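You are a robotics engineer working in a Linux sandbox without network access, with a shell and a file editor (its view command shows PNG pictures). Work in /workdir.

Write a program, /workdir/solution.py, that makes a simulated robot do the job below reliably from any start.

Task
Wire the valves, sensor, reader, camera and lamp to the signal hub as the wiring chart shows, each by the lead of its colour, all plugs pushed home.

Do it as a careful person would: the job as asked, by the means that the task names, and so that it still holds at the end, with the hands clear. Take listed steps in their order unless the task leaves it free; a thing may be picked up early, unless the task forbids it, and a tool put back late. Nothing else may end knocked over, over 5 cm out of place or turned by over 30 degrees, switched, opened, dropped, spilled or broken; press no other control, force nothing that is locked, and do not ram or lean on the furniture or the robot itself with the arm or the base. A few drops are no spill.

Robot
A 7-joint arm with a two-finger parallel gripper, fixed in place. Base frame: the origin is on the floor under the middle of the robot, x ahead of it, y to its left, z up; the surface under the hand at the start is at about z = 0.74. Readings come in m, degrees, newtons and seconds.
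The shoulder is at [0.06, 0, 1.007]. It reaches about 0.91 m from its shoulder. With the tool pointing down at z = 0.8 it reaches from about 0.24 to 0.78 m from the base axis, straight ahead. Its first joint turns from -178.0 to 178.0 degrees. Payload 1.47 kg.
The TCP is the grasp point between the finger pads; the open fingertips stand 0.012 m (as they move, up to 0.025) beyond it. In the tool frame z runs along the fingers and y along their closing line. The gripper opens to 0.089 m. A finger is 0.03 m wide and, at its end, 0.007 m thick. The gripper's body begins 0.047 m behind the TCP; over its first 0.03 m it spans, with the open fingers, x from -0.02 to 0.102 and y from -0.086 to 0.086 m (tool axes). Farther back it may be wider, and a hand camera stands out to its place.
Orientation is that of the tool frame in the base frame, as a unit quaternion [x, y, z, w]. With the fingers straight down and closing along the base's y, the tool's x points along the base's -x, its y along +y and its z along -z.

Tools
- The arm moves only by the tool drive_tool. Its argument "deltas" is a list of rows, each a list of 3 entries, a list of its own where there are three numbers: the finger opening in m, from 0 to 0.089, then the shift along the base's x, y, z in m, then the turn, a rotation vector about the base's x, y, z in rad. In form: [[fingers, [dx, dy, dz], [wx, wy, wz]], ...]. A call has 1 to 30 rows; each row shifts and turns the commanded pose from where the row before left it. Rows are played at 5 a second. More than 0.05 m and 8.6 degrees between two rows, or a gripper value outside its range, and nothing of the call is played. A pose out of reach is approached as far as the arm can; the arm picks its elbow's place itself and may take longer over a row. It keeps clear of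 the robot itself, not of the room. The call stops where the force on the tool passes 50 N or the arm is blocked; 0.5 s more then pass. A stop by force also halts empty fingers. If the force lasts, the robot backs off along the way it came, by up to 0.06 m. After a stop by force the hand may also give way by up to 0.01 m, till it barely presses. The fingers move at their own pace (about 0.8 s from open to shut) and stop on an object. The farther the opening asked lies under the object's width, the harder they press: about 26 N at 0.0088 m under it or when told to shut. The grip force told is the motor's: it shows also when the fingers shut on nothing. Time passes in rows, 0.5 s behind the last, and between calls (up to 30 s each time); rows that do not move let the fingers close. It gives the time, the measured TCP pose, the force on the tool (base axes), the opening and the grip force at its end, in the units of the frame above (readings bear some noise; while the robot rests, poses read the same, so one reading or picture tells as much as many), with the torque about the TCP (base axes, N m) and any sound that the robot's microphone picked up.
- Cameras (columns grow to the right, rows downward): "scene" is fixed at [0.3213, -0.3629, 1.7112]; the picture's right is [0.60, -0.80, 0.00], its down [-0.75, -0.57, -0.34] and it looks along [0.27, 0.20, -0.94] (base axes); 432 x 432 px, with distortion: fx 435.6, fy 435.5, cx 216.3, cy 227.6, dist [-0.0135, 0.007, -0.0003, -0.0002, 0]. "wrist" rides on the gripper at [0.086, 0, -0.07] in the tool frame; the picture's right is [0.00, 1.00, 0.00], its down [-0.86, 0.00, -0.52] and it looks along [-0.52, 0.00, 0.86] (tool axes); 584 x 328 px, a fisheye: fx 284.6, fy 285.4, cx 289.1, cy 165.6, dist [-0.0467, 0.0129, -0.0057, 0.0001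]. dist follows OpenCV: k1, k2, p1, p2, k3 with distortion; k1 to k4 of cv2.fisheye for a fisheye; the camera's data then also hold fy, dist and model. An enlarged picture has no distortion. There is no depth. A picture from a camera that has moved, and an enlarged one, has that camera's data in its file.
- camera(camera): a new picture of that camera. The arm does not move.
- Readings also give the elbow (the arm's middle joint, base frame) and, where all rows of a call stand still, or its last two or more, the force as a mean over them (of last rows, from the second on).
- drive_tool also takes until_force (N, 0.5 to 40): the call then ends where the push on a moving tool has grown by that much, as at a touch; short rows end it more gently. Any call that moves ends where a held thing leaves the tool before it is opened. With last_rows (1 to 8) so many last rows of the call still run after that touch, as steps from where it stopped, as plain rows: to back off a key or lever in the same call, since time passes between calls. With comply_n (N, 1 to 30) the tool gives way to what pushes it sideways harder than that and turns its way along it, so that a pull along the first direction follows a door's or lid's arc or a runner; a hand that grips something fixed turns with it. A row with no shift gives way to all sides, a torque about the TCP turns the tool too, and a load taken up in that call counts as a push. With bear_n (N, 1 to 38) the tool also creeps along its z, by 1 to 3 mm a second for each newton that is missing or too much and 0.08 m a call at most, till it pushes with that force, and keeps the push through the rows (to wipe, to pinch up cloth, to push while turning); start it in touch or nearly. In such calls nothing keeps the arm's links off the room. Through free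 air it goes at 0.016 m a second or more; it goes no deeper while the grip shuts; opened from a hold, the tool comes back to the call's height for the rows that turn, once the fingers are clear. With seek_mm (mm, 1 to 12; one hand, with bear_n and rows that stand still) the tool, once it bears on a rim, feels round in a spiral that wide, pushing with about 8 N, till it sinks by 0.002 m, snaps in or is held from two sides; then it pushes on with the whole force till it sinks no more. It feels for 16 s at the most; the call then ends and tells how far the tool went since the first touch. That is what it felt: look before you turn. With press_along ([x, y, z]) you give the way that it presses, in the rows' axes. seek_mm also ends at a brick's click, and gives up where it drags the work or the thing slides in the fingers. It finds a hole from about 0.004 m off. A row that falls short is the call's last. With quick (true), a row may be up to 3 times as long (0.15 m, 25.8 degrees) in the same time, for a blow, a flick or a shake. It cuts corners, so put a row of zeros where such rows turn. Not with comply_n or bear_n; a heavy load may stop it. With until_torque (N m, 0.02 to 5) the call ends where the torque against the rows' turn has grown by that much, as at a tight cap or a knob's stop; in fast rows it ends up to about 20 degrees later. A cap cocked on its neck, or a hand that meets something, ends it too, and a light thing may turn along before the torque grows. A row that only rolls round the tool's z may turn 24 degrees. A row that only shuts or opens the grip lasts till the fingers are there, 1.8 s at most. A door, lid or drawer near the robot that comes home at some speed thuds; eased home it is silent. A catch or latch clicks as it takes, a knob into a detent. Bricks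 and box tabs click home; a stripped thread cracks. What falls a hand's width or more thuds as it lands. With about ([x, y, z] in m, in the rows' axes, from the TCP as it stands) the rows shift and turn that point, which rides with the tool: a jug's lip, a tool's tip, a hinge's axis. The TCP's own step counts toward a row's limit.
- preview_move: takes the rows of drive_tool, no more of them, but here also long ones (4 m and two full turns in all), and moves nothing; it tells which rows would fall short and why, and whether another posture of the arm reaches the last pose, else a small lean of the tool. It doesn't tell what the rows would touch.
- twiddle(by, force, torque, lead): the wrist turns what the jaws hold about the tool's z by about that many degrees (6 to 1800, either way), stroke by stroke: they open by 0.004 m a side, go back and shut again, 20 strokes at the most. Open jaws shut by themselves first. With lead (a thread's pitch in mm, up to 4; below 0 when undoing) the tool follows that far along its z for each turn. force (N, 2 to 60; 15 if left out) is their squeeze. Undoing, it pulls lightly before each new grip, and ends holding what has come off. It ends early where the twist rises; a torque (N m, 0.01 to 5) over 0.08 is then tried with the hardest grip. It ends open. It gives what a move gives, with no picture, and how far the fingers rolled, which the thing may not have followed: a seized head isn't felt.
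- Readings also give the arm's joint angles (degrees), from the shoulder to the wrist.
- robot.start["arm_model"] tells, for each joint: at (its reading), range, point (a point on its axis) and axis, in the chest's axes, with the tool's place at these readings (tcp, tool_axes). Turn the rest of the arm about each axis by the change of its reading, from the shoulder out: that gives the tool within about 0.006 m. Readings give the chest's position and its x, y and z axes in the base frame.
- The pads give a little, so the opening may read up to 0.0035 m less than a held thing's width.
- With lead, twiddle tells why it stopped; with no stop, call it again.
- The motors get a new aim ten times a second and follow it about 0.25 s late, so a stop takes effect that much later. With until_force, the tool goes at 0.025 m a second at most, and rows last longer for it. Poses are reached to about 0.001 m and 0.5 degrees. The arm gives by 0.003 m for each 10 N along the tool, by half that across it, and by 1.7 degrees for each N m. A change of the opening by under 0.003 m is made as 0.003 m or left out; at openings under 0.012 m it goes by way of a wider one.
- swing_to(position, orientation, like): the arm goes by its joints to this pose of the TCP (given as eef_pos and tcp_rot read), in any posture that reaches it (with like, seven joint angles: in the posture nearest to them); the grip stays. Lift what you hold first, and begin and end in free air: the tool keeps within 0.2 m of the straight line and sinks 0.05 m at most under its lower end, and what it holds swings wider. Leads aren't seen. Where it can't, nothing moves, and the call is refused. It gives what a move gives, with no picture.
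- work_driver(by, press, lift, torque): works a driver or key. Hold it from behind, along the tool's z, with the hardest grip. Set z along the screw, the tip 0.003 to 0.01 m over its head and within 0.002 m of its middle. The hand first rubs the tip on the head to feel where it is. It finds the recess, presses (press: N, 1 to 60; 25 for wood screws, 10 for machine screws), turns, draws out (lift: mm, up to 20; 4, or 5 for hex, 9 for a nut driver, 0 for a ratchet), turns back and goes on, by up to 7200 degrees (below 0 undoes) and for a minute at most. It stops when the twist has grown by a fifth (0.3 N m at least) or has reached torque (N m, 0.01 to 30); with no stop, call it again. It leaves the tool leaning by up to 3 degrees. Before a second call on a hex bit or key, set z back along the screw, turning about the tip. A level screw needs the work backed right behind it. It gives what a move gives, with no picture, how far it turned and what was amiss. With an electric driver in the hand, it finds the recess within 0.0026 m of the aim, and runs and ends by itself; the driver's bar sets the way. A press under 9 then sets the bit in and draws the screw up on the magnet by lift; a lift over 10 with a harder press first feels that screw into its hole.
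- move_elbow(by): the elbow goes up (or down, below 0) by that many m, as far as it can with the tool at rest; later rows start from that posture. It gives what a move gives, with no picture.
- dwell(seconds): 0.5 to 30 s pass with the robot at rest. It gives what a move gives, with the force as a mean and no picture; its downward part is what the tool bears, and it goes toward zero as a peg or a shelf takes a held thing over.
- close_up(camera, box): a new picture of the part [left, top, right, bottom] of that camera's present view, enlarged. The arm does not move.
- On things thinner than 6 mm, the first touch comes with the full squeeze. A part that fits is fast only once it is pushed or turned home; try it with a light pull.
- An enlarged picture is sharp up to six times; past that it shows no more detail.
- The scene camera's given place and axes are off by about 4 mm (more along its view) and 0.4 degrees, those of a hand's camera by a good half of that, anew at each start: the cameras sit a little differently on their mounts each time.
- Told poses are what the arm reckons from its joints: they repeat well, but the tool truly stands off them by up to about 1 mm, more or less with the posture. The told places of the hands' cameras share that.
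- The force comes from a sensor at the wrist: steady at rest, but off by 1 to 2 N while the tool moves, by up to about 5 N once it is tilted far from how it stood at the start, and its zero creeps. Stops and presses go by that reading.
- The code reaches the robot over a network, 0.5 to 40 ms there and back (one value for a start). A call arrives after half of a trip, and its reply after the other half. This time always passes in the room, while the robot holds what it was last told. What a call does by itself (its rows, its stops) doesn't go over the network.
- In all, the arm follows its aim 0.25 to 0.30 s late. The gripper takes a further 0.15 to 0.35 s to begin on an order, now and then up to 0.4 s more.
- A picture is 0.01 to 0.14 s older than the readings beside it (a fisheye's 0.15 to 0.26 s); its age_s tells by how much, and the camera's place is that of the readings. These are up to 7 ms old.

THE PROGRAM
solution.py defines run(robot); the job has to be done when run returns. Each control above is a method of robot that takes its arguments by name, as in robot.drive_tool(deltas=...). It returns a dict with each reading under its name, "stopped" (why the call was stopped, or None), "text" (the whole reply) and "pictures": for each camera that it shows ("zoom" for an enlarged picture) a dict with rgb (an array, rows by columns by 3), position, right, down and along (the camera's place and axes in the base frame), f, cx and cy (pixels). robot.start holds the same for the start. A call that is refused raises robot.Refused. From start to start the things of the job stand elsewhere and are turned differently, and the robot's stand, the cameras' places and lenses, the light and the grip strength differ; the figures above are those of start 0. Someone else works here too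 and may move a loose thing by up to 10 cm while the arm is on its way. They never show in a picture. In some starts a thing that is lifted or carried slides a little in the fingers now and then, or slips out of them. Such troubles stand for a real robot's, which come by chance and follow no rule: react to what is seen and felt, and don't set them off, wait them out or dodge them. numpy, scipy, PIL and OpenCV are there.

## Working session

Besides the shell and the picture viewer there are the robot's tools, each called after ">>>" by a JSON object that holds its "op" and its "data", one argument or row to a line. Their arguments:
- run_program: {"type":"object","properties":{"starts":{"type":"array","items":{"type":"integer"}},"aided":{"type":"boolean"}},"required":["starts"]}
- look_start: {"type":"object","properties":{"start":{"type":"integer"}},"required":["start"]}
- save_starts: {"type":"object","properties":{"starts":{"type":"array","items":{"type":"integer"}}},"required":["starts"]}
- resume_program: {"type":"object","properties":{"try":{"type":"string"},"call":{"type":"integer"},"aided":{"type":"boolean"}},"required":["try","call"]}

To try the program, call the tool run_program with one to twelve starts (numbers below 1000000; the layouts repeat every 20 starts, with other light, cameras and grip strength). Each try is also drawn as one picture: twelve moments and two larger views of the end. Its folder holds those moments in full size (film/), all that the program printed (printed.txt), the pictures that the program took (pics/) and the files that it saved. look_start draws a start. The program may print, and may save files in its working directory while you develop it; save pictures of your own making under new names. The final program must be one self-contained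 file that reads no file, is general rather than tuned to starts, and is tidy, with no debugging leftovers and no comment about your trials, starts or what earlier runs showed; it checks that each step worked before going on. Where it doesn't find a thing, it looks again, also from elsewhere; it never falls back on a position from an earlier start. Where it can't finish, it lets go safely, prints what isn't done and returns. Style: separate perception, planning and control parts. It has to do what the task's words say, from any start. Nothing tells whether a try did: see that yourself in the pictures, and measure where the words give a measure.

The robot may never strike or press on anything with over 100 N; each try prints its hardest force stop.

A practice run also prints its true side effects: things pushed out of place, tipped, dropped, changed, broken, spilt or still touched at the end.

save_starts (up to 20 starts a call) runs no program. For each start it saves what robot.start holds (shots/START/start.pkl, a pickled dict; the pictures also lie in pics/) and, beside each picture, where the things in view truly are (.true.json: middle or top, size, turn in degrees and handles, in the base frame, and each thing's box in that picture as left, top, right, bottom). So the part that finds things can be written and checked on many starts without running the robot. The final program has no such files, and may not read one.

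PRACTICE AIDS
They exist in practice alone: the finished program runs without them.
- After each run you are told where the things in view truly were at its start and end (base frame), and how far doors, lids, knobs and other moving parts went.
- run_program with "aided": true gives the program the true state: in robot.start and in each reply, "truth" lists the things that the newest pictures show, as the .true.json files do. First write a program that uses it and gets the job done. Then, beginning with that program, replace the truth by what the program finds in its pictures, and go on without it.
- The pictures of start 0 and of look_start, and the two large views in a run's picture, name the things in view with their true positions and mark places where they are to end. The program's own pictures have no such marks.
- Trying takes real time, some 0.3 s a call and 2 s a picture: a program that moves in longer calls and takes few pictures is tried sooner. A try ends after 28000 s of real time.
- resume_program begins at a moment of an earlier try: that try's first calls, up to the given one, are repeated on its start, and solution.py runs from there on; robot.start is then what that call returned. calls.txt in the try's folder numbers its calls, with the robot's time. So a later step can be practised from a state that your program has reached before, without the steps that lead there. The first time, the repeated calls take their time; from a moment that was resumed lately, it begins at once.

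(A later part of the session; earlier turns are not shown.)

View /workdir/dev/a.png

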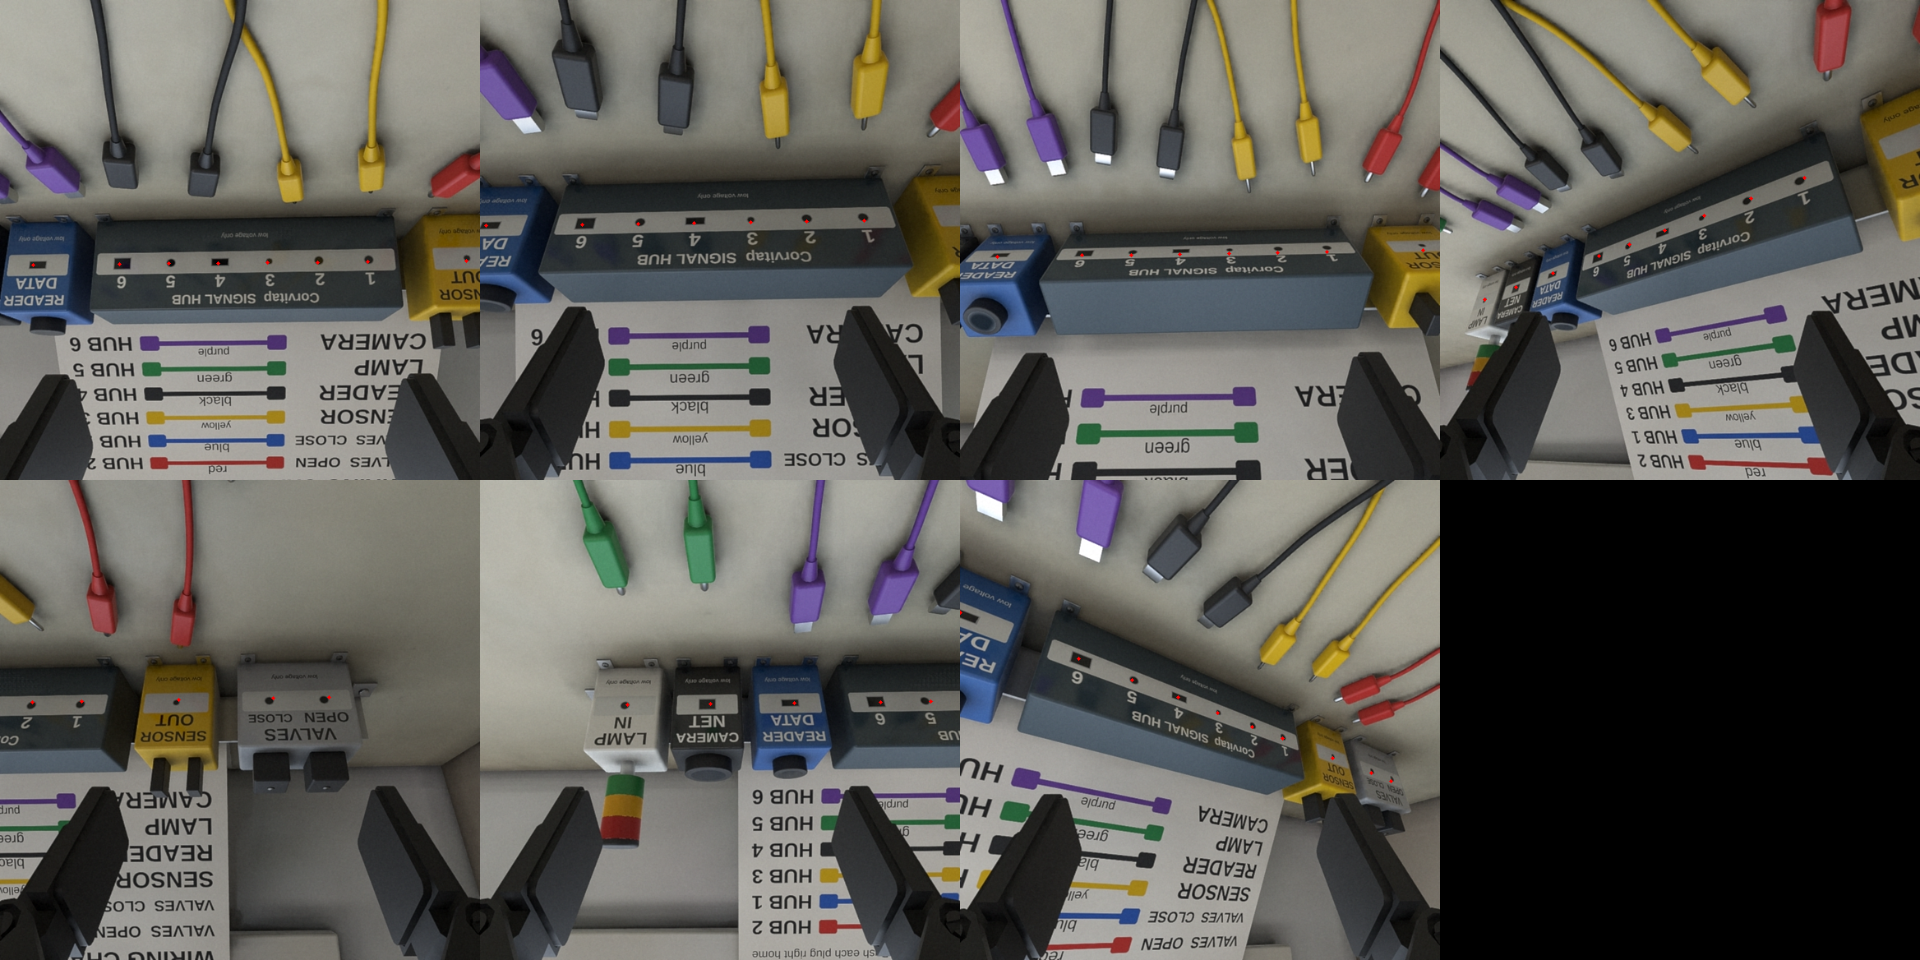

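```bash
cd /workdir && wc -l src/*.py && cat src/00_head.py src/10_view.py src/20_rail.py
```

```text
  259 src/00_head.py
   93 src/10_view.py
  144 src/20_rail.py
   96 src/30_chart.py
  263 src/40_plugs.py
  216 src/50_plan.py
  213 src/55_order.py
  145 src/60_hand.py
  150 src/62_look.py
  183 src/65_handle.py
  198 src/70_job.py
 1960 total
"""Wire the devices on the rail to the signal hub as the wiring chart shows.

Perception   finds the sockets, calibrates the hand camera on them, reads the chart and fits a
             model of a plug to its outline, on the table and between the fingers.
Planning     picks the order of the leads, a grip that is clear of everything, and the arm's posture.
Control      moves the hand, takes a plug and pushes it home by force.
The job at the end of the file ties the three together and checks each step.

Lengths are in metres, angles in degrees. Poses are 4 x 4 matrices. A plug's frame lies in the middle
of its body's front face and a socket's frame in the middle of its mouth; both have x along the
way in and z up.
"""
import functools
import itertools
from dataclasses import dataclass, field

import cv2
import numpy as np
from scipy import ndimage
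from scipy.optimize import least_squares, linear_sum_assignment
from scipy.spatial.transform import Rotation
from scipy.special import ndtr

# ======================================================================================
# The parts
# ======================================================================================

TABLE_GUESS = 0.74
SOCKET_HEIGHT = 0.040
HUB_PITCH = 0.040
HUB_PLACES = (2.5 - np.arange(6)) * HUB_PITCH
HOUSING_HEIGHT = 0.082
BAND_HEIGHT = 0.0183

BODY_LENGTH = 0.032
BODY_HEIGHT = 0.015
BODY_ROUNDING = 0.003
BOOT_LENGTH = 0.011
BOOT_RADII = (0.00475, 0.00285)
PLUG_LENGTH = BODY_LENGTH + BOOT_LENGTH
CORD_RADIUS = 0.002
CORD_LEG = 0.17
SAME_PLUG = 0.013

FINGER_REACH = 0.0245
FINGER_HALF_WIDTH = 0.015
WIDE_OPEN = 0.089

HUES = {"red": 357.0, "yellow": 48.0, "green": 138.0, "blue": 221.0, "purple": 268.0}
COLOURS = (*HUES, "black")


@dataclass(frozen=True)
class PlugKind:
    """A kind of plug: the mouth of its socket, the width of its body, the length of its tip."""
    mouth: tuple
    width: float
    tip: float
    keyed: bool


PLUG_KINDS = (
    PlugKind((0.0065, 0.0065), 0.015, 0.0095, False),
    PlugKind((0.0045, 0.0045), 0.015, 0.0140, False),
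    PlugKind((0.0134, 0.0057), 0.019, 0.0090, True),
    PlugKind((0.0131, 0.0092), 0.019, 0.0130, True),
)


@dataclass(eq=False)
class Socket:
    """A socket: whether a plug is in it, whether that was seen to be home, and what it has taken to fill it."""
    pose: np.ndarray
    kind: PlugKind
    name: str = "a socket"
    filled: bool = False
    home: bool = False
    setbacks: int = 0
    tows: int = 0
    unplugs: int = 0
    grips: list = field(default_factory=list)

    def gap(self, plug):
        """How far a plug stands out."""
        return -(invert(self.pose) @ plug)[0, 3]


@dataclass(eq=False)
class Lead:
    """A row of the chart, and where its loose plugs were last seen. Its sockets are listed from left to right."""
    colour: str
    sockets: list
    last_seen: list = field(default_factory=list)

    @property
    def kind(self):
        return self.sockets[0].kind

    @property
    def open_sockets(self):
        return [socket for socket in self.sockets if not socket.filled]

    @property
    def missing(self):
        return max(len(self.open_sockets) - len(self.last_seen), 0)

    def nearest(self, plug):
        return min(self.last_seen, key=lambda old: apart(old, plug), default=None)

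    def is_new(self, plug):
        return all(apart(old, plug) > 2 * SAME_PLUG for old in self.last_seen)

    def note(self, found):
        """Keep the loose plugs that were just seen, each in place of the nearest that was seen before."""
        def offset(old):
            return min((apart(old, new) for new in found), default=np.inf)

        others = sorted((old for old in self.last_seen if offset(old) > SAME_PLUG), key=offset, reverse=True)
        self.last_seen = (found + others)[:len(self.open_sockets)]

    def forget(self, plug):
        self.last_seen = [old for old in self.last_seen if old is not self.nearest(plug)]


@dataclass(eq=False)
class Step:
    """A loose plug, the socket that it is meant for, and the stretch along the rail in which it should wait.
    A keyed plug may lie on its narrow side."""
    lead: Lead
    plug: np.ndarray
    socket: Socket
    lane: tuple = (-np.inf, np.inf)
    on_side: bool = False

    @property
    def width(self):
        return BODY_HEIGHT if self.on_side else self.lead.kind.width


@dataclass
class Rail:
    """The row of housings. Its frame lies in their common front face, at the middle of the hub."""
    pose: np.ndarray
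    hub: list
    devices: list

    @property
    def sockets(self):
        return self.hub + self.devices

    @property
    def table(self):
        return self.pose[2, 3] - SOCKET_HEIGHT

    @property
    def yaw(self):
        return yaw_of(self.pose)

    @property
    def ends(self):
        places = [self.along(socket.pose) for socket in self.sockets]
        return min(places) - 0.035, max(places) + 0.035

    def along(self, pose):
        """How far to the left of the hub's middle a pose lies."""
        return (invert(self.pose) @ pose)[1, 3]

    def lying(self, plug):
        """The pose of a plug that lies flat on the table under this one."""
        return level((*plug[:2, 3], self.table + BODY_HEIGHT / 2), yaw_of(plug))


class Trouble(Exception):
    """A step did not work."""


def attempt(step, *arguments):
    """Do a step. Gives its result, or None after telling what went wrong; a fit may also fail on an odd picture."""
    try:
        return step(*arguments)
    except (Trouble, ValueError, cv2.error) as trouble:
        print(f"Setback: {trouble}.")
        return None


# ======================================================================================
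# Geometry
# ======================================================================================

def frame(position=(0.0, 0.0, 0.0), rotation=np.eye(3)):
    pose = np.eye(4)
    pose[:3, :3], pose[:3, 3] = rotation, position
    return pose


def shift(x=0.0, y=0.0, z=0.0):
    return frame((x, y, z))


def turn(axis, degrees):
    return frame(rotation=Rotation.from_euler(axis, degrees, degrees=True).as_matrix())


def nudge(vector):
    """The pose of a shift and a rotation vector in radians."""
    return frame(vector[:3], cv2.Rodrigues(np.array(vector[3:], float))[0])


def invert(pose):
    return frame(-pose[:3, :3].T @ pose[:3, 3], pose[:3, :3].T)


def apply(pose, points):
    return np.asarray(points, float) @ pose[:3, :3].T + pose[:3, 3]


def rotation_between(start, end):
    """The rotation vector, in base axes and radians, that turns one pose into the other."""
    return Rotation.from_matrix(end[:3, :3] @ start[:3, :3].T).as_rotvec()


def distance(a, b):
    return float(np.linalg.norm(a[:3, 3] - b[:3, 3]))


def apart(plug, other):
    """The distance between the middles of two plugs' bodies."""
    return distance(plug @ shift(-BODY_LENGTH / 2), other @ shift(-BODY_LENGTH / 2))


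def yaw_of(pose):
    return bearing(pose[:, 0])


def bearing(point):
    return float(np.degrees(np.arctan2(point[1], point[0])))


def level(position, yaw):
    return frame(position) @ turn("z", yaw)


def leaning(lean):
    """The tool in a level frame: fingers down, camera behind, the wrist leaning back."""
    return turn("y", 180.0 - lean)


def flattened(pose):
    return level(pose[:3, 3], yaw_of(pose))


def wrapped(degrees):
    return (degrees + 180) % 360 - 180


def grid(*axes):
    return np.stack(np.meshgrid(*axes, indexing="ij"), -1).reshape(-1, len(axes))


# ======================================================================================
# Perception: pictures
# ======================================================================================

class View:
    """A picture and the camera that took it. mount_error corrects the camera's told pose."""

    def __init__(self, picture, mount_error=np.zeros(6), balance=np.ones(3)):
        self.rgb = picture["rgb"].astype(np.float32) * np.float32(balance)
        axes = np.array([picture["right"], picture["down"], picture["along"]], float).T
        self.told = frame(picture["position"], Rotation.from_matrix(axes).as_matrix())
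        self.pose = self.told @ nudge(mount_error)
        self.focal = np.array([picture["f"], picture.get("fy", picture["f"])], float)
        self.centre = np.array([picture["cx"], picture["cy"]], float)
        self.fisheye = np.array(picture["dist"], float) if picture.get("model") == "fisheye" else None
        self.size = np.array(self.rgb.shape[1::-1])

    def smooth(self):
        return blur(self.rgb, 1.0)

    def scale(self, pose):
        """Pixels to a metre at a place."""
        return self.focal[0] / distance(self.pose, pose)

    def project(self, points, pose=None):
        pose = self.pose if pose is None else pose
        local = (np.asarray(points, float) - pose[:3, 3]) @ pose[:3, :3]
        if self.fisheye is None:
            return local[..., :2] / np.maximum(local[..., 2:], 1e-6) * self.focal + self.centre
        radius = np.hypot(local[..., 0], local[..., 1]) + 1e-12
        angle = np.arctan2(radius, local[..., 2])
        bent = angle * np.polyval([*self.fisheye[::-1], 1.0], np.minimum(angle, 1.3) ** 2)
        return local[..., :2] * (bent / radius)[..., None] * self.focal + self.centre

    def shows(self, pixels, margin=1.0):
        inside = ((pixels >= margin) & (pixels <= self.size - 1 - margin)).all(-1)
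        if self.fisheye is not None:
            inside &= np.linalg.norm((pixels - self.centre) / self.focal, axis=-1) < 0.95
        return inside

    def detail(self, plane, half_width, half_height):
        """Pixels to a metre on a patch of the y-z plane of a pose; none unless all of it shows."""
        corners = [(0.0, y * half_width, z * half_height) for y, z in ((1, 1), (1, -1), (-1, -1), (-1, 1))]
        pixels = self.project(apply(plane, corners))
        area = cv2.contourArea(np.float32(pixels)) * self.shows(pixels).all()
        return np.sqrt(area / (4 * half_width * half_height))

    def resample(self, plane, columns, rows):
        """The picture as it would look on the y-z plane of a pose, and which of its pixels are seen."""
        y, z = np.meshgrid(columns, rows)
        pixels = self.project(apply(plane, np.stack([np.zeros_like(y), y, z], -1)))
        return sample(self.rgb, pixels), self.shows(pixels)


def sample(image, pixels):
    pixels = np.asarray(pixels, np.float32)
    return cv2.remap(image, pixels[..., 0], pixels[..., 1], cv2.INTER_LINEAR, borderMode=cv2.BORDER_REPLICATE)


def blur(image, sigma):
    return cv2.GaussianBlur(image, (0, 0), sigma)


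def disc(diameter):
    size = int(diameter) | 1
    return cv2.getStructuringElement(cv2.MORPH_ELLIPSE, (size, size))


def ramp(value, low, high):
    return np.clip((value - low) / (high - low), 0.0, 1.0).astype(np.float32)


def hue_likeness(rgb):
    """For each bright colour, how much each pixel looks like it, from 0 to 1."""
    hue, saturation, value = cv2.split(cv2.cvtColor(np.float32(rgb) / 255, cv2.COLOR_RGB2HSV))
    vivid = ramp(saturation * value / (value + 0.04), 0.24, 0.40)
    return {name: vivid * ramp(np.abs((hue - centre + 180) % 360 - 180), 28.0, 18.0)
            for name, centre in HUES.items()}


def colour_likeness(rgb, span):
    """hue_likeness plus black: dark against what lies within span pixels, and cooler than a shadow."""
    likeness = hue_likeness(rgb)
    grey = rgb.mean(-1)
    window = np.ones((int(span) | 1,) * 2, np.uint8)
    ground = cv2.morphologyEx(blur(grey, 1.0), cv2.MORPH_CLOSE, window)
    cool = (rgb[..., 2] - rgb[..., 0]) / (grey + 10)
    dark = ramp(grey / (ground + 1) - 1.2 * np.clip(cool, -0.1, 0.2), 0.62, 0.42)
    likeness["black"] = dark * (1 - np.max(list(likeness.values()), axis=0))
    return likeness


# ======================================================================================
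# Perception: the sockets and the camera's mount
# ======================================================================================

def spot_contrast(grey, reach_across, reach_up):
    """How much darker each pixel is than the darkest place on a ring around it (a logarithm)."""
    grey = np.log(grey + 8.0)
    ring = [np.roll(grey, (round(j * reach_up), round(i * reach_across)), (0, 1))
            for i, j in itertools.product((-1, -0.5, 0, 0.5, 1), repeat=2) if max(abs(i), abs(j)) == 1]
    return np.min(ring, axis=0) - grey


def find_hub(view):
    """The rough frame of the hub: an even row of dark spots at the height of the sockets."""
    step = 0.001
    across, ahead = np.arange(0.45, -0.45, -step), np.arange(0.6, 0.12, -step)
    heading = np.degrees(np.arctan2(view.pose[1, 2], view.pose[0, 2]))
    plane = level([*view.pose[:2, 3], TABLE_GUESS + SOCKET_HEIGHT], heading)
    rgb, seen = view.resample(plane @ turn("y", 90), across, ahead)
    contrast = spot_contrast(blur(rgb.mean(-1), 1.0), 11, 10) * seen
    contrast = np.clip(cv2.dilate(contrast, np.ones((3, 5), np.uint8)), -0.6, 0.6)
    best_score, best = 0.22, None
    for yaw in np.arange(-15, 15.1, 1.0):
        offsets = apply(turn("z", yaw), np.outer(HUB_PLACES / step, [0, 1, 0]))
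        spots = np.array([np.roll(contrast, (round(x), round(y)), (0, 1)) for x, y, _ in offsets])
        score = (spots.mean(0) + spots.min(0)) / 2
        if score.max() > best_score:
            row, column = ndimage.center_of_mass(largest_blob(score > 0.9 * score.max()))
            best_score, best = score.max(), plane @ level((ahead[0] - row * step, across[0] - column * step, 0), yaw)
    return best


def largest_blob(mask):
    labels, _ = ndimage.label(mask)
    return labels == 1 + np.argmax(np.bincount(labels.ravel())[1:])


def measure_mouth(view, guess, slack=0.004):
    """The pose and size of the dark mouth of a socket, in the plane of the guess, or None."""
    step = 0.00015
    across, up = np.arange(0.009 + slack, -0.009 - slack, -step), np.arange(0.0065 + slack, -0.0065 - slack, -step)
    rgb, seen = view.resample(guess, across, up)
    if not seen.all() or view.detail(guess, 0.005, 0.005) < 1000:
        return None
    grey = blur(rgb.mean(-1), 1.0)
    pale = np.percentile(grey[np.abs(up) < 0.007][:, np.abs(across) < 0.009], 85)
    for share in (0.60, 0.68, 0.50):
        labels, _ = ndimage.label(grey < share * pale)
        rim = set(np.concatenate([labels[0], labels[-1], labels[:, 0], labels[:, -1]]))
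        for index in np.argsort(-np.bincount(labels.ravel()))[:6]:
            if index == 0 or index in rim:
                continue
            blob = ndimage.binary_fill_holes(labels == index)
            rows, columns = np.nonzero(blob)
            size = np.array([np.ptp(columns) + 1, np.ptp(rows) + 1]) * step
            place = np.array([across[0] - columns.mean() * step, up[0] - rows.mean() * step])
            solid = blob.sum() * step ** 2 / size.prod() > 0.68
            if solid and (np.abs(place) < slack).all() and misfit(size, kind_of(size)) < 0.002:
                return guess @ shift(0.0, *place), size
    return None


def misfit(size, kind):
    return float(np.linalg.norm(np.subtract(size, kind.mouth)))


def kind_of(size):
    return min(PLUG_KINDS, key=lambda kind: misfit(size, kind))


def scan_face(view, face, span=0.22):
    """The mouths that a view shows along the line of sockets, as (pose, size)."""
    step = 0.0005
    middle = (invert(face) @ view.pose)[1, 3]
    across, up = np.arange(middle + span, middle - span, -step), np.arange(0.012, -0.012, -step)
    rgb, seen = view.resample(face, across, up)
    contrast = spot_contrast(blur(rgb.mean(-1), 1.2), 20, 13) * seen
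    score = contrast[np.abs(up) < 0.003].max(0)
    labels, count = ndimage.label(score > 0.25)
    places = ndimage.mean(across, labels, range(1, count + 1))
    mouths = [measure_mouth(view, face @ shift(y=place), 0.005) for place in places]
    return [mouth for mouth in mouths if mouth is not None]


def adjust_bundle(views, sightings, face, places):
    """The camera's mount error, the face's frame and the sockets' places along it that explain
    the sightings (view number, socket number, pixel) best. Each view's told pose may be a little off."""
    count = len(places)

    def unpack(values):
        ahead, up, yaw = values[6:9]
        moved = face @ nudge([ahead, 0, up, 0, 0, yaw])
        return values[:6], moved, values[9:9 + count], values[9 + count:].reshape(-1, 6)

    def residuals(values):
        mount, moved, along, slips = unpack(values)
        points = apply(moved, np.outer(along, [0, 1, 0]))
        pixels = [view.project(points, view.told @ nudge(mount + slip)) for view, slip in zip(views, slips)]
        misses = [(pixels[i][j] - pixel) / 0.2 for i, j, pixel in sightings]
        return np.concatenate([*misses, (slips / np.repeat([0.0003, 0.0006], 3)).ravel(),
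                               mount / np.repeat([0.004, 0.008], 3), (along - places) / 0.05])

    start = np.concatenate([np.zeros(9), places, np.zeros(6 * len(views))])
    result = least_squares(residuals, start, x_scale=0.001, loss="soft_l1", f_scale=2.0, max_nfev=40)
    return unpack(result.x)[:3]


def calibrate(views, face, places):
    """Measure the mouths near their places in all views, and correct the views, the face and the places.
    Gives the mount error, the face, the places and the kinds of the sockets."""
    for slack in (0.008, 0.003):
        sightings, sizes = [], [[] for _ in places]
        for (i, view), (j, place) in itertools.product(enumerate(views), enumerate(places)):
            mouth = measure_mouth(view, face @ shift(y=place), slack)
            if mouth is not None:
                sightings.append((i, j, view.project(mouth[0][:3, 3])))
                sizes[j].append((view.detail(mouth[0], 0.005, 0.005), tuple(mouth[1])))
        if len({i for i, _, _ in sightings}) < 4:
            raise Trouble("too few pictures show the sockets")
        mount, face, places = adjust_bundle(views, sightings, face, np.array(places))
        for view in views:
            view.pose = view.told @ nudge(mount)
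    kinds = [kind_of(max(seen)[1]) if seen else None for seen in sizes]
    return mount, face, places, kinds


def measure_band(view, guess):
    """The pose of a mouth that a plug hides, from the edges of the pale band on both sides of the plug."""
    step = 0.00015
    up = np.arange(-0.014, 0.014, step)
    rgb, _ = view.resample(guess, np.outer((-1, 1), np.linspace(0.012, 0.023, 23)).ravel(), up)
    slope = np.median(np.gradient(blur(np.sqrt(rgb), 1.5), axis=0), axis=1)
    rows = round(BAND_HEIGHT / step)
    lower_edge = up[np.argmin((slope[:-rows] * slope[rows:]).sum(1))]
    return guess @ shift(z=lower_edge + BAND_HEIGHT / 2)


def white_balance(view, face):
    """Gains that make the pale band around the hub's sockets neutral."""
    rgb, _ = view.resample(face, np.arange(-2, 3) * HUB_PITCH, np.linspace(-0.005, 0.005, 9))
    band = np.median(rgb.reshape(-1, 3), axis=0)
    return band.mean() / band
```

```bash
cd /workdir && cat src/60_hand.py src/62_look.py
```

```text
# ======================================================================================
# Control: the hand
# ======================================================================================

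SHUT = 0.0
STILL = ([0.0] * 3, [0.0] * 3)
SWING_PLACE = (0.44, 0.0, 1.03)
SWING_VARIANTS = ((0.0, 0.0, 20), (0.03, 0.02, 15), (-0.03, 0.04, 25), (0.05, 0.06, 20), (0.0, 0.0, 10))


class OutOfReach(Trouble):
    """The arm stopped short of a pose."""


class Hand:
    """The arm, the gripper and the camera on it."""

    def __init__(self, robot):
        self.robot = robot
        self.reading = robot.start
        self.opening = WIDE_OPEN
        self.posture = None
        self.wide = View(robot.start["pictures"]["wrist"])
        self.mount = invert(self.pose) @ self.wide.told
        self.mount_error = np.zeros(6)
        self.balance = np.ones(3)
        self.sounds = []

    @property
    def pose(self):
        return frame(self.reading["eef_pos"], Rotation.from_quat(self.reading["tcp_rot"]).as_matrix())

    @property
    def force(self):
        return np.array(self.reading.get("mean force", self.reading["force"]), float)

    @property
    def width(self):
        return self.reading["opening"]

    def call(self, control, **arguments):
        """Use one of the robot's controls, and keep what was heard meanwhile."""
        try:
            reply = getattr(self.robot, control)(**arguments)
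        except self.robot.Refused as refusal:
            raise Trouble(f"the robot refused: {refusal}") from refusal
        self.sounds += [line for line in reply["text"].splitlines() if line.startswith("heard")]
        return reply

    def heard(self, sound):
        return any(sound in line for line in self.sounds)

    def forget(self, sound):
        self.sounds = [line.replace(sound, "") for line in self.sounds]

    def drive(self, steps, **options):
        """Play rows of a shift and a turn. False where the robot stopped them early."""
        rows = [[float(self.opening), list(map(float, move)), list(map(float, spin))] for move, spin in steps]
        for first in range(0, len(rows), 30):
            self.reading = self.call("drive_tool", deltas=rows[first:first + 30], **options)
            if "out of reach" in self.reading["text"]:
                self.posture = None
                raise OutOfReach("a pose is out of reach")
            if self.reading["stopped"]:
                return False
        return True

    def steps(self, waypoints, stride, swivel):
        steps = []
        for start, end in zip((self.pose, *waypoints), waypoints):
            move, spin = end[:3, 3] - start[:3, 3], rotation_between(start, end)
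            count = int(max(np.linalg.norm(move) / stride, np.degrees(np.linalg.norm(spin)) / swivel)) + 1
            steps += [(move / count, spin / count)] * count
        return steps

    def move(self, *waypoints, stride=0.04, rest=1):
        """Go through free air."""
        if not self.drive(self.steps(waypoints, stride, 7.0) + [STILL] * rest):
            raise Trouble(f"the arm was stopped: {self.reading['stopped']}")

    def feel(self, *waypoints, force, stride=0.005):
        """Go slowly until the way ends or something resists. True where the way was free."""
        return self.drive(self.steps(waypoints, stride, 3.0), until_force=force)

    def slide(self, held, target):
        """Shift, without turning, until something held is at a place. The joints then keep their
        direction, and their play does not show."""
        self.move(frame(target[:3, 3] - (self.pose @ held)[:3, 3]) @ self.pose, stride=0.005)

    def set_fingers(self, opening):
        self.opening = opening
        self.drive([STILL] * 3)

    def retire(self):
        """Go high over the table and well back from the rail."""
        away = frame((-0.04 * (self.pose[0, 3] > 0.52), 0.0, max(0.92 - self.pose[2, 3], 0.0)))
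        self.move(away @ self.pose, frame(SWING_PLACE) @ leaning(20), rest=0)

    def take_posture(self, posture):
        """Bring the elbow to one side. The arm does not find a way from every place."""
        if posture is self.posture:
            return
        self.retire()
        for ahead, up, lean in SWING_VARIANTS:
            position = np.add(SWING_PLACE, (ahead, 0.0, up)).tolist()
            orientation = Rotation.from_matrix(leaning(lean)[:3, :3]).as_quat().tolist()
            try:
                self.reading = self.call("swing_to", position=position, orientation=orientation, like=list(posture))
            except Trouble:
                self.move(frame(position) @ leaning(lean), rest=0)
            else:
                self.posture = posture
                return
        raise Trouble("the arm could not change its posture")

    def travel(self, tool):
        """Go to a pose with empty fingers, over the top of the plugs and cords, and come to rest for a picture.
        For that it will do to come near."""
        self.take_posture(choose_posture([tool], self.posture))
        try:
            self.move(tool, rest=2)
        except OutOfReach:
            self.drive([STILL] * 2)

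    def viewpoint(self, point, span, lean, yaw, rise=0.0):
        """The tool's pose from which a point shows span away, rise degrees above the picture's middle."""
        tool = turn("z", yaw) @ leaning(lean)
        seen = apply(tool @ self.mount @ turn("x", rise), [0.0, 0.0, span])
        return frame(np.asarray(point) - seen) @ tool

    def view_of(self, reply):
        return View(next(iter(reply["pictures"].values())), self.mount_error, self.balance)

    def look(self):
        return self.view_of(self.call("camera", camera="wrist"))

    def look_closely(self, point, radius):
        """An enlarged picture of what lies within a radius of a point."""
        camera = self.pose @ self.mount @ nudge(self.mount_error)
        half = int(np.clip(radius * self.wide.focal[0] / distance(camera, frame(point)), 50, 160))
        column, row = np.clip(self.wide.project(point, camera), half, self.wide.size - half).astype(int).tolist()
        box = [column - half, row - half, column + half, row + half]
        return self.view_of(self.call("close_up", camera="wrist", box=box))


# ======================================================================================
# Control: looking
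# ======================================================================================

SCAN_PLACES = ((-0.11, -0.24), (-0.11, 0.0), (-0.11, 0.22), (-0.06, 0.11), (-0.06, -0.12), (-0.2, -0.36),
               (-0.24, -0.14), (-0.24, 0.14), (-0.2, 0.36), (-0.05, 0.34), (-0.05, -0.36))
FAINT_PLUG = 0.5


def survey(hand, offset):
    """Find the sockets, calibrate the camera on them and read the chart. Gives the rail and the leads.
    offset shifts the places from which it looks."""
    hand.opening, hand.mount_error, hand.balance = WIDE_OPEN, np.zeros(6), np.ones(3)
    for across in (-0.04, 0.12, -0.16):
        hand.travel(hand.viewpoint((0.70, across + offset, TABLE_GUESS + SOCKET_HEIGHT), 0.34, 25, 0))
        face = find_hub(hand.look())
        if face is not None:
            break
    else:
        raise Trouble("the hub was not found")

    def look_at(place, span, lean, yaw, radius):
        point = apply(face, place)
        hand.travel(hand.viewpoint(point + [0.0, offset, 0.0], span, lean, yaw_of(face) + yaw, rise=6.0))
        return hand.look_closely(point, radius)

    chart = look_at((0.14, 0.0, 0.15), 0.46, 45, 0, 0.23)
    views = [look_at((0.0, across, 0.0), span, lean, yaw, 0.15) for across, span, lean, yaw in (
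        (0.0, 0.32, 44, 0), (0.0, 0.22, 28, 0), (0.0, 0.30, 3, 0), (0.0, 0.27, 28, -32), (0.23, 0.25, 33, 0),
        (-0.23, 0.25, 33, 0), (0.0, 0.27, 28, 35))]
    _, face, places, _ = calibrate(views, face, HUB_PLACES)
    face = face @ shift(y=places.mean())
    places = list(places - places.mean())
    for pose, _ in itertools.chain(*(scan_face(view, face) for view in views)):
        place = (invert(face) @ pose)[1, 3]
        if np.abs(np.subtract(places, place)).min() > 0.02:
            places.append(place)
    hand.mount_error, face, places, kinds = calibrate(views, face, places)
    hand.balance = white_balance(views[1], face)
    sockets = [Socket(face @ shift(y=place), kind) for place, kind in zip(places, kinds)]
    rail = Rail(face, sockets[:len(HUB_PLACES)], [socket for socket in sockets[len(HUB_PLACES):] if socket.kind])
    for number, socket in enumerate(rail.hub, 1):
        socket.name = f"hub {number}"
    chart.pose = chart.told @ nudge(hand.mount_error)
    chart.rgb *= hand.balance
    rows = read_chart(chart, rail)
    if len(rows) != len(rail.hub) or len(rows) > len(rail.devices):
        raise Trouble("the chart's rows and the devices' sockets do not tally")
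    leads = match_chart(rows, rail, views)
    rail.devices = [socket for socket in rail.devices if any(socket in lead.sockets for lead in leads)]
    return rail, leads


class Lookout:
    """Takes the camera to what has to be seen, and keeps track of the loose plugs."""

    def __init__(self, hand, rail, leads):
        self.hand, self.rail, self.leads = hand, rail, leads

    def look_down(self, point):
        """Map the table around a point, from as steeply above as the arm can, and note the plugs on it."""
        point = (min(point[0], self.rail.pose[0, 3] - 0.05), point[1], self.rail.table)
        self.hand.opening = 0.03
        self.hand.travel(self.hand.viewpoint(point, 0.27, least_lean(point), bearing(point), rise=12.0))
        table_map = TableMap(self.hand.look(), self.rail)
        for lead in self.leads:
            lead.note(table_map.loose_plugs(lead))
        return table_map

    def look_into_doubts(self, lead, table_map):
        """Enlarge what may be a lead's missing plug. Notes it if it is, and gives what still shows only faintly."""
        doubts = []
        for _, pose in [entry for entry in table_map.sightings(lead) if lead.is_new(entry[1])][:2]:
            if lead.missing:
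                closer = TableMap(self.hand.look_closely(pose[:3, 3], 0.065), self.rail)
                lead.note(closer.loose_plugs(lead))
                doubts += [(score, lead, pose) for score, pose in closer.sightings(lead) if score > FAINT_PLUG]
        return doubts

    def scan_table(self):
        """Look over the table from one place after another until no loose plug is missing.
        At last the best of the faint sightings have to do."""
        doubts = []
        for place in SCAN_PLACES:
            if any(lead.missing for lead in self.leads):
                table_map = self.look_down(apply(self.rail.pose, (*place, 0.0)))
                for lead in self.leads:
                    doubts += self.look_into_doubts(lead, table_map) if lead.missing else []
        for _, lead, pose in sorted(doubts, key=lambda doubt: -doubt[0]):
            if lead.missing and lead.is_new(pose):
                lead.note([pose])

    def views_of(self, step):
        """Enlarged pictures of a lying plug from above, from aside and from behind. Setbacks vary the places."""
        hand, tries = self.hand, step.socket.setbacks
        middle = apply(step.plug, (-0.03, 0.0, 0.0))
        lean = max(least_lean(middle), 12.0)
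        behind = frame((0.0, 0.0, 0.075)) @ tool_around(step.plug, self.rail.table, 0.02, lean)
        if not in_reach(behind) or clearance(behind, hand.opening, rail_boxes(self.rail)) < 0.005:
            behind = hand.viewpoint(middle, 0.2, lean, bearing(middle), rise=6.0)
        posture = choose_posture([behind, step.socket.pose @ leaning(lean)], hand.posture)
        hand.take_posture(posture if room_to_turn(posture, [behind]) > 0 else choose_posture([behind], hand.posture))
        aside = np.array([0.0, np.copysign(0.1, middle[1]) * (-1) ** tries, 0.0])
        beside = hand.viewpoint(middle - aside, 0.22, lean, bearing(middle - aside), rise=12.0)
        above = hand.viewpoint(middle + 0.15 * (tries % 3) * aside, 0.25, least_lean(middle), bearing(middle), 14.0)
        views = []
        for tool in (beside, above, behind):
            hand.travel(tool)
            views.append(hand.look_closely(middle, 0.065))
        return [views[1], views[0], views[2]]

    def inspect(self, step):
        """Measure a step's plug, and give its surroundings."""
        rail, lead, views = self.rail, step.lead, self.views_of(step)
        maps = [TableMap(view, rail) for view in views]
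        nearby = [pose for _, pose in maps[0].sightings(lead)
                  if lead.nearest(pose) is step.plug and apart(pose, step.plug) < 0.03]
        guess = max([*nearby[:1], step.plug], key=lambda pose: fit_plug(views[:1], pose, lead, ON_TABLE)[1])
        plug, share = fit_lying_plug(views, guess, lead, rail)
        if share < 0.4:
            if not nearby:
                lead.forget(step.plug)
            lead.note([pose for pose in maps[0].loose_plugs(lead) if apart(pose, step.plug) > SAME_PLUG])
            raise Trouble(f"the {lead.colour} plug is not where it seemed to be")
        lead.forget(step.plug)
        step.on_side, boxes = lies_on_side(plug), rail_boxes(rail)
        step.plug = plug = flattened(plug) if step.on_side else plug
        for other in self.leads:
            found = [pose for pose in maps[0].loose_plugs(other) if apart(pose, plug) > SAME_PLUG]
            other.note([plug] + found if other is lead else found)
            for pose in other.last_seen:
                if pose is not plug:
                    pose = fit_plug(views[:1], pose, other, ON_TABLE)[0] if apart(pose, plug) < 0.06 else pose
                    boxes += plug_boxes(pose, other.kind.width)
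        return Surroundings(step, rail, boxes, maps)

    def plug_at(self, lead, socket):
        """The pose of the lead's plug in a socket, seen from above or else from behind. None where none shows."""
        hand, middle = self.hand, apply(socket.pose, (-0.02, 0.0, 0.0))
        for tool in (hand.viewpoint(middle, 0.22, least_lean(middle * 1.04) + 2, self.rail.yaw, rise=14.0),
                     frame((-0.01, 0.0, 0.07)) @ tool_around(socket.pose, 0.0, 0.02, BEST_LEAN)):
            hand.travel(tool)
            view = hand.look_closely(middle, 0.04)
            mouth = measure_band(view, socket.pose)
            plug, share = fit_seated_plug(view, mouth, lead)
            if share > 0.55:
                return socket.pose @ invert(mouth) @ plug
        return None
```

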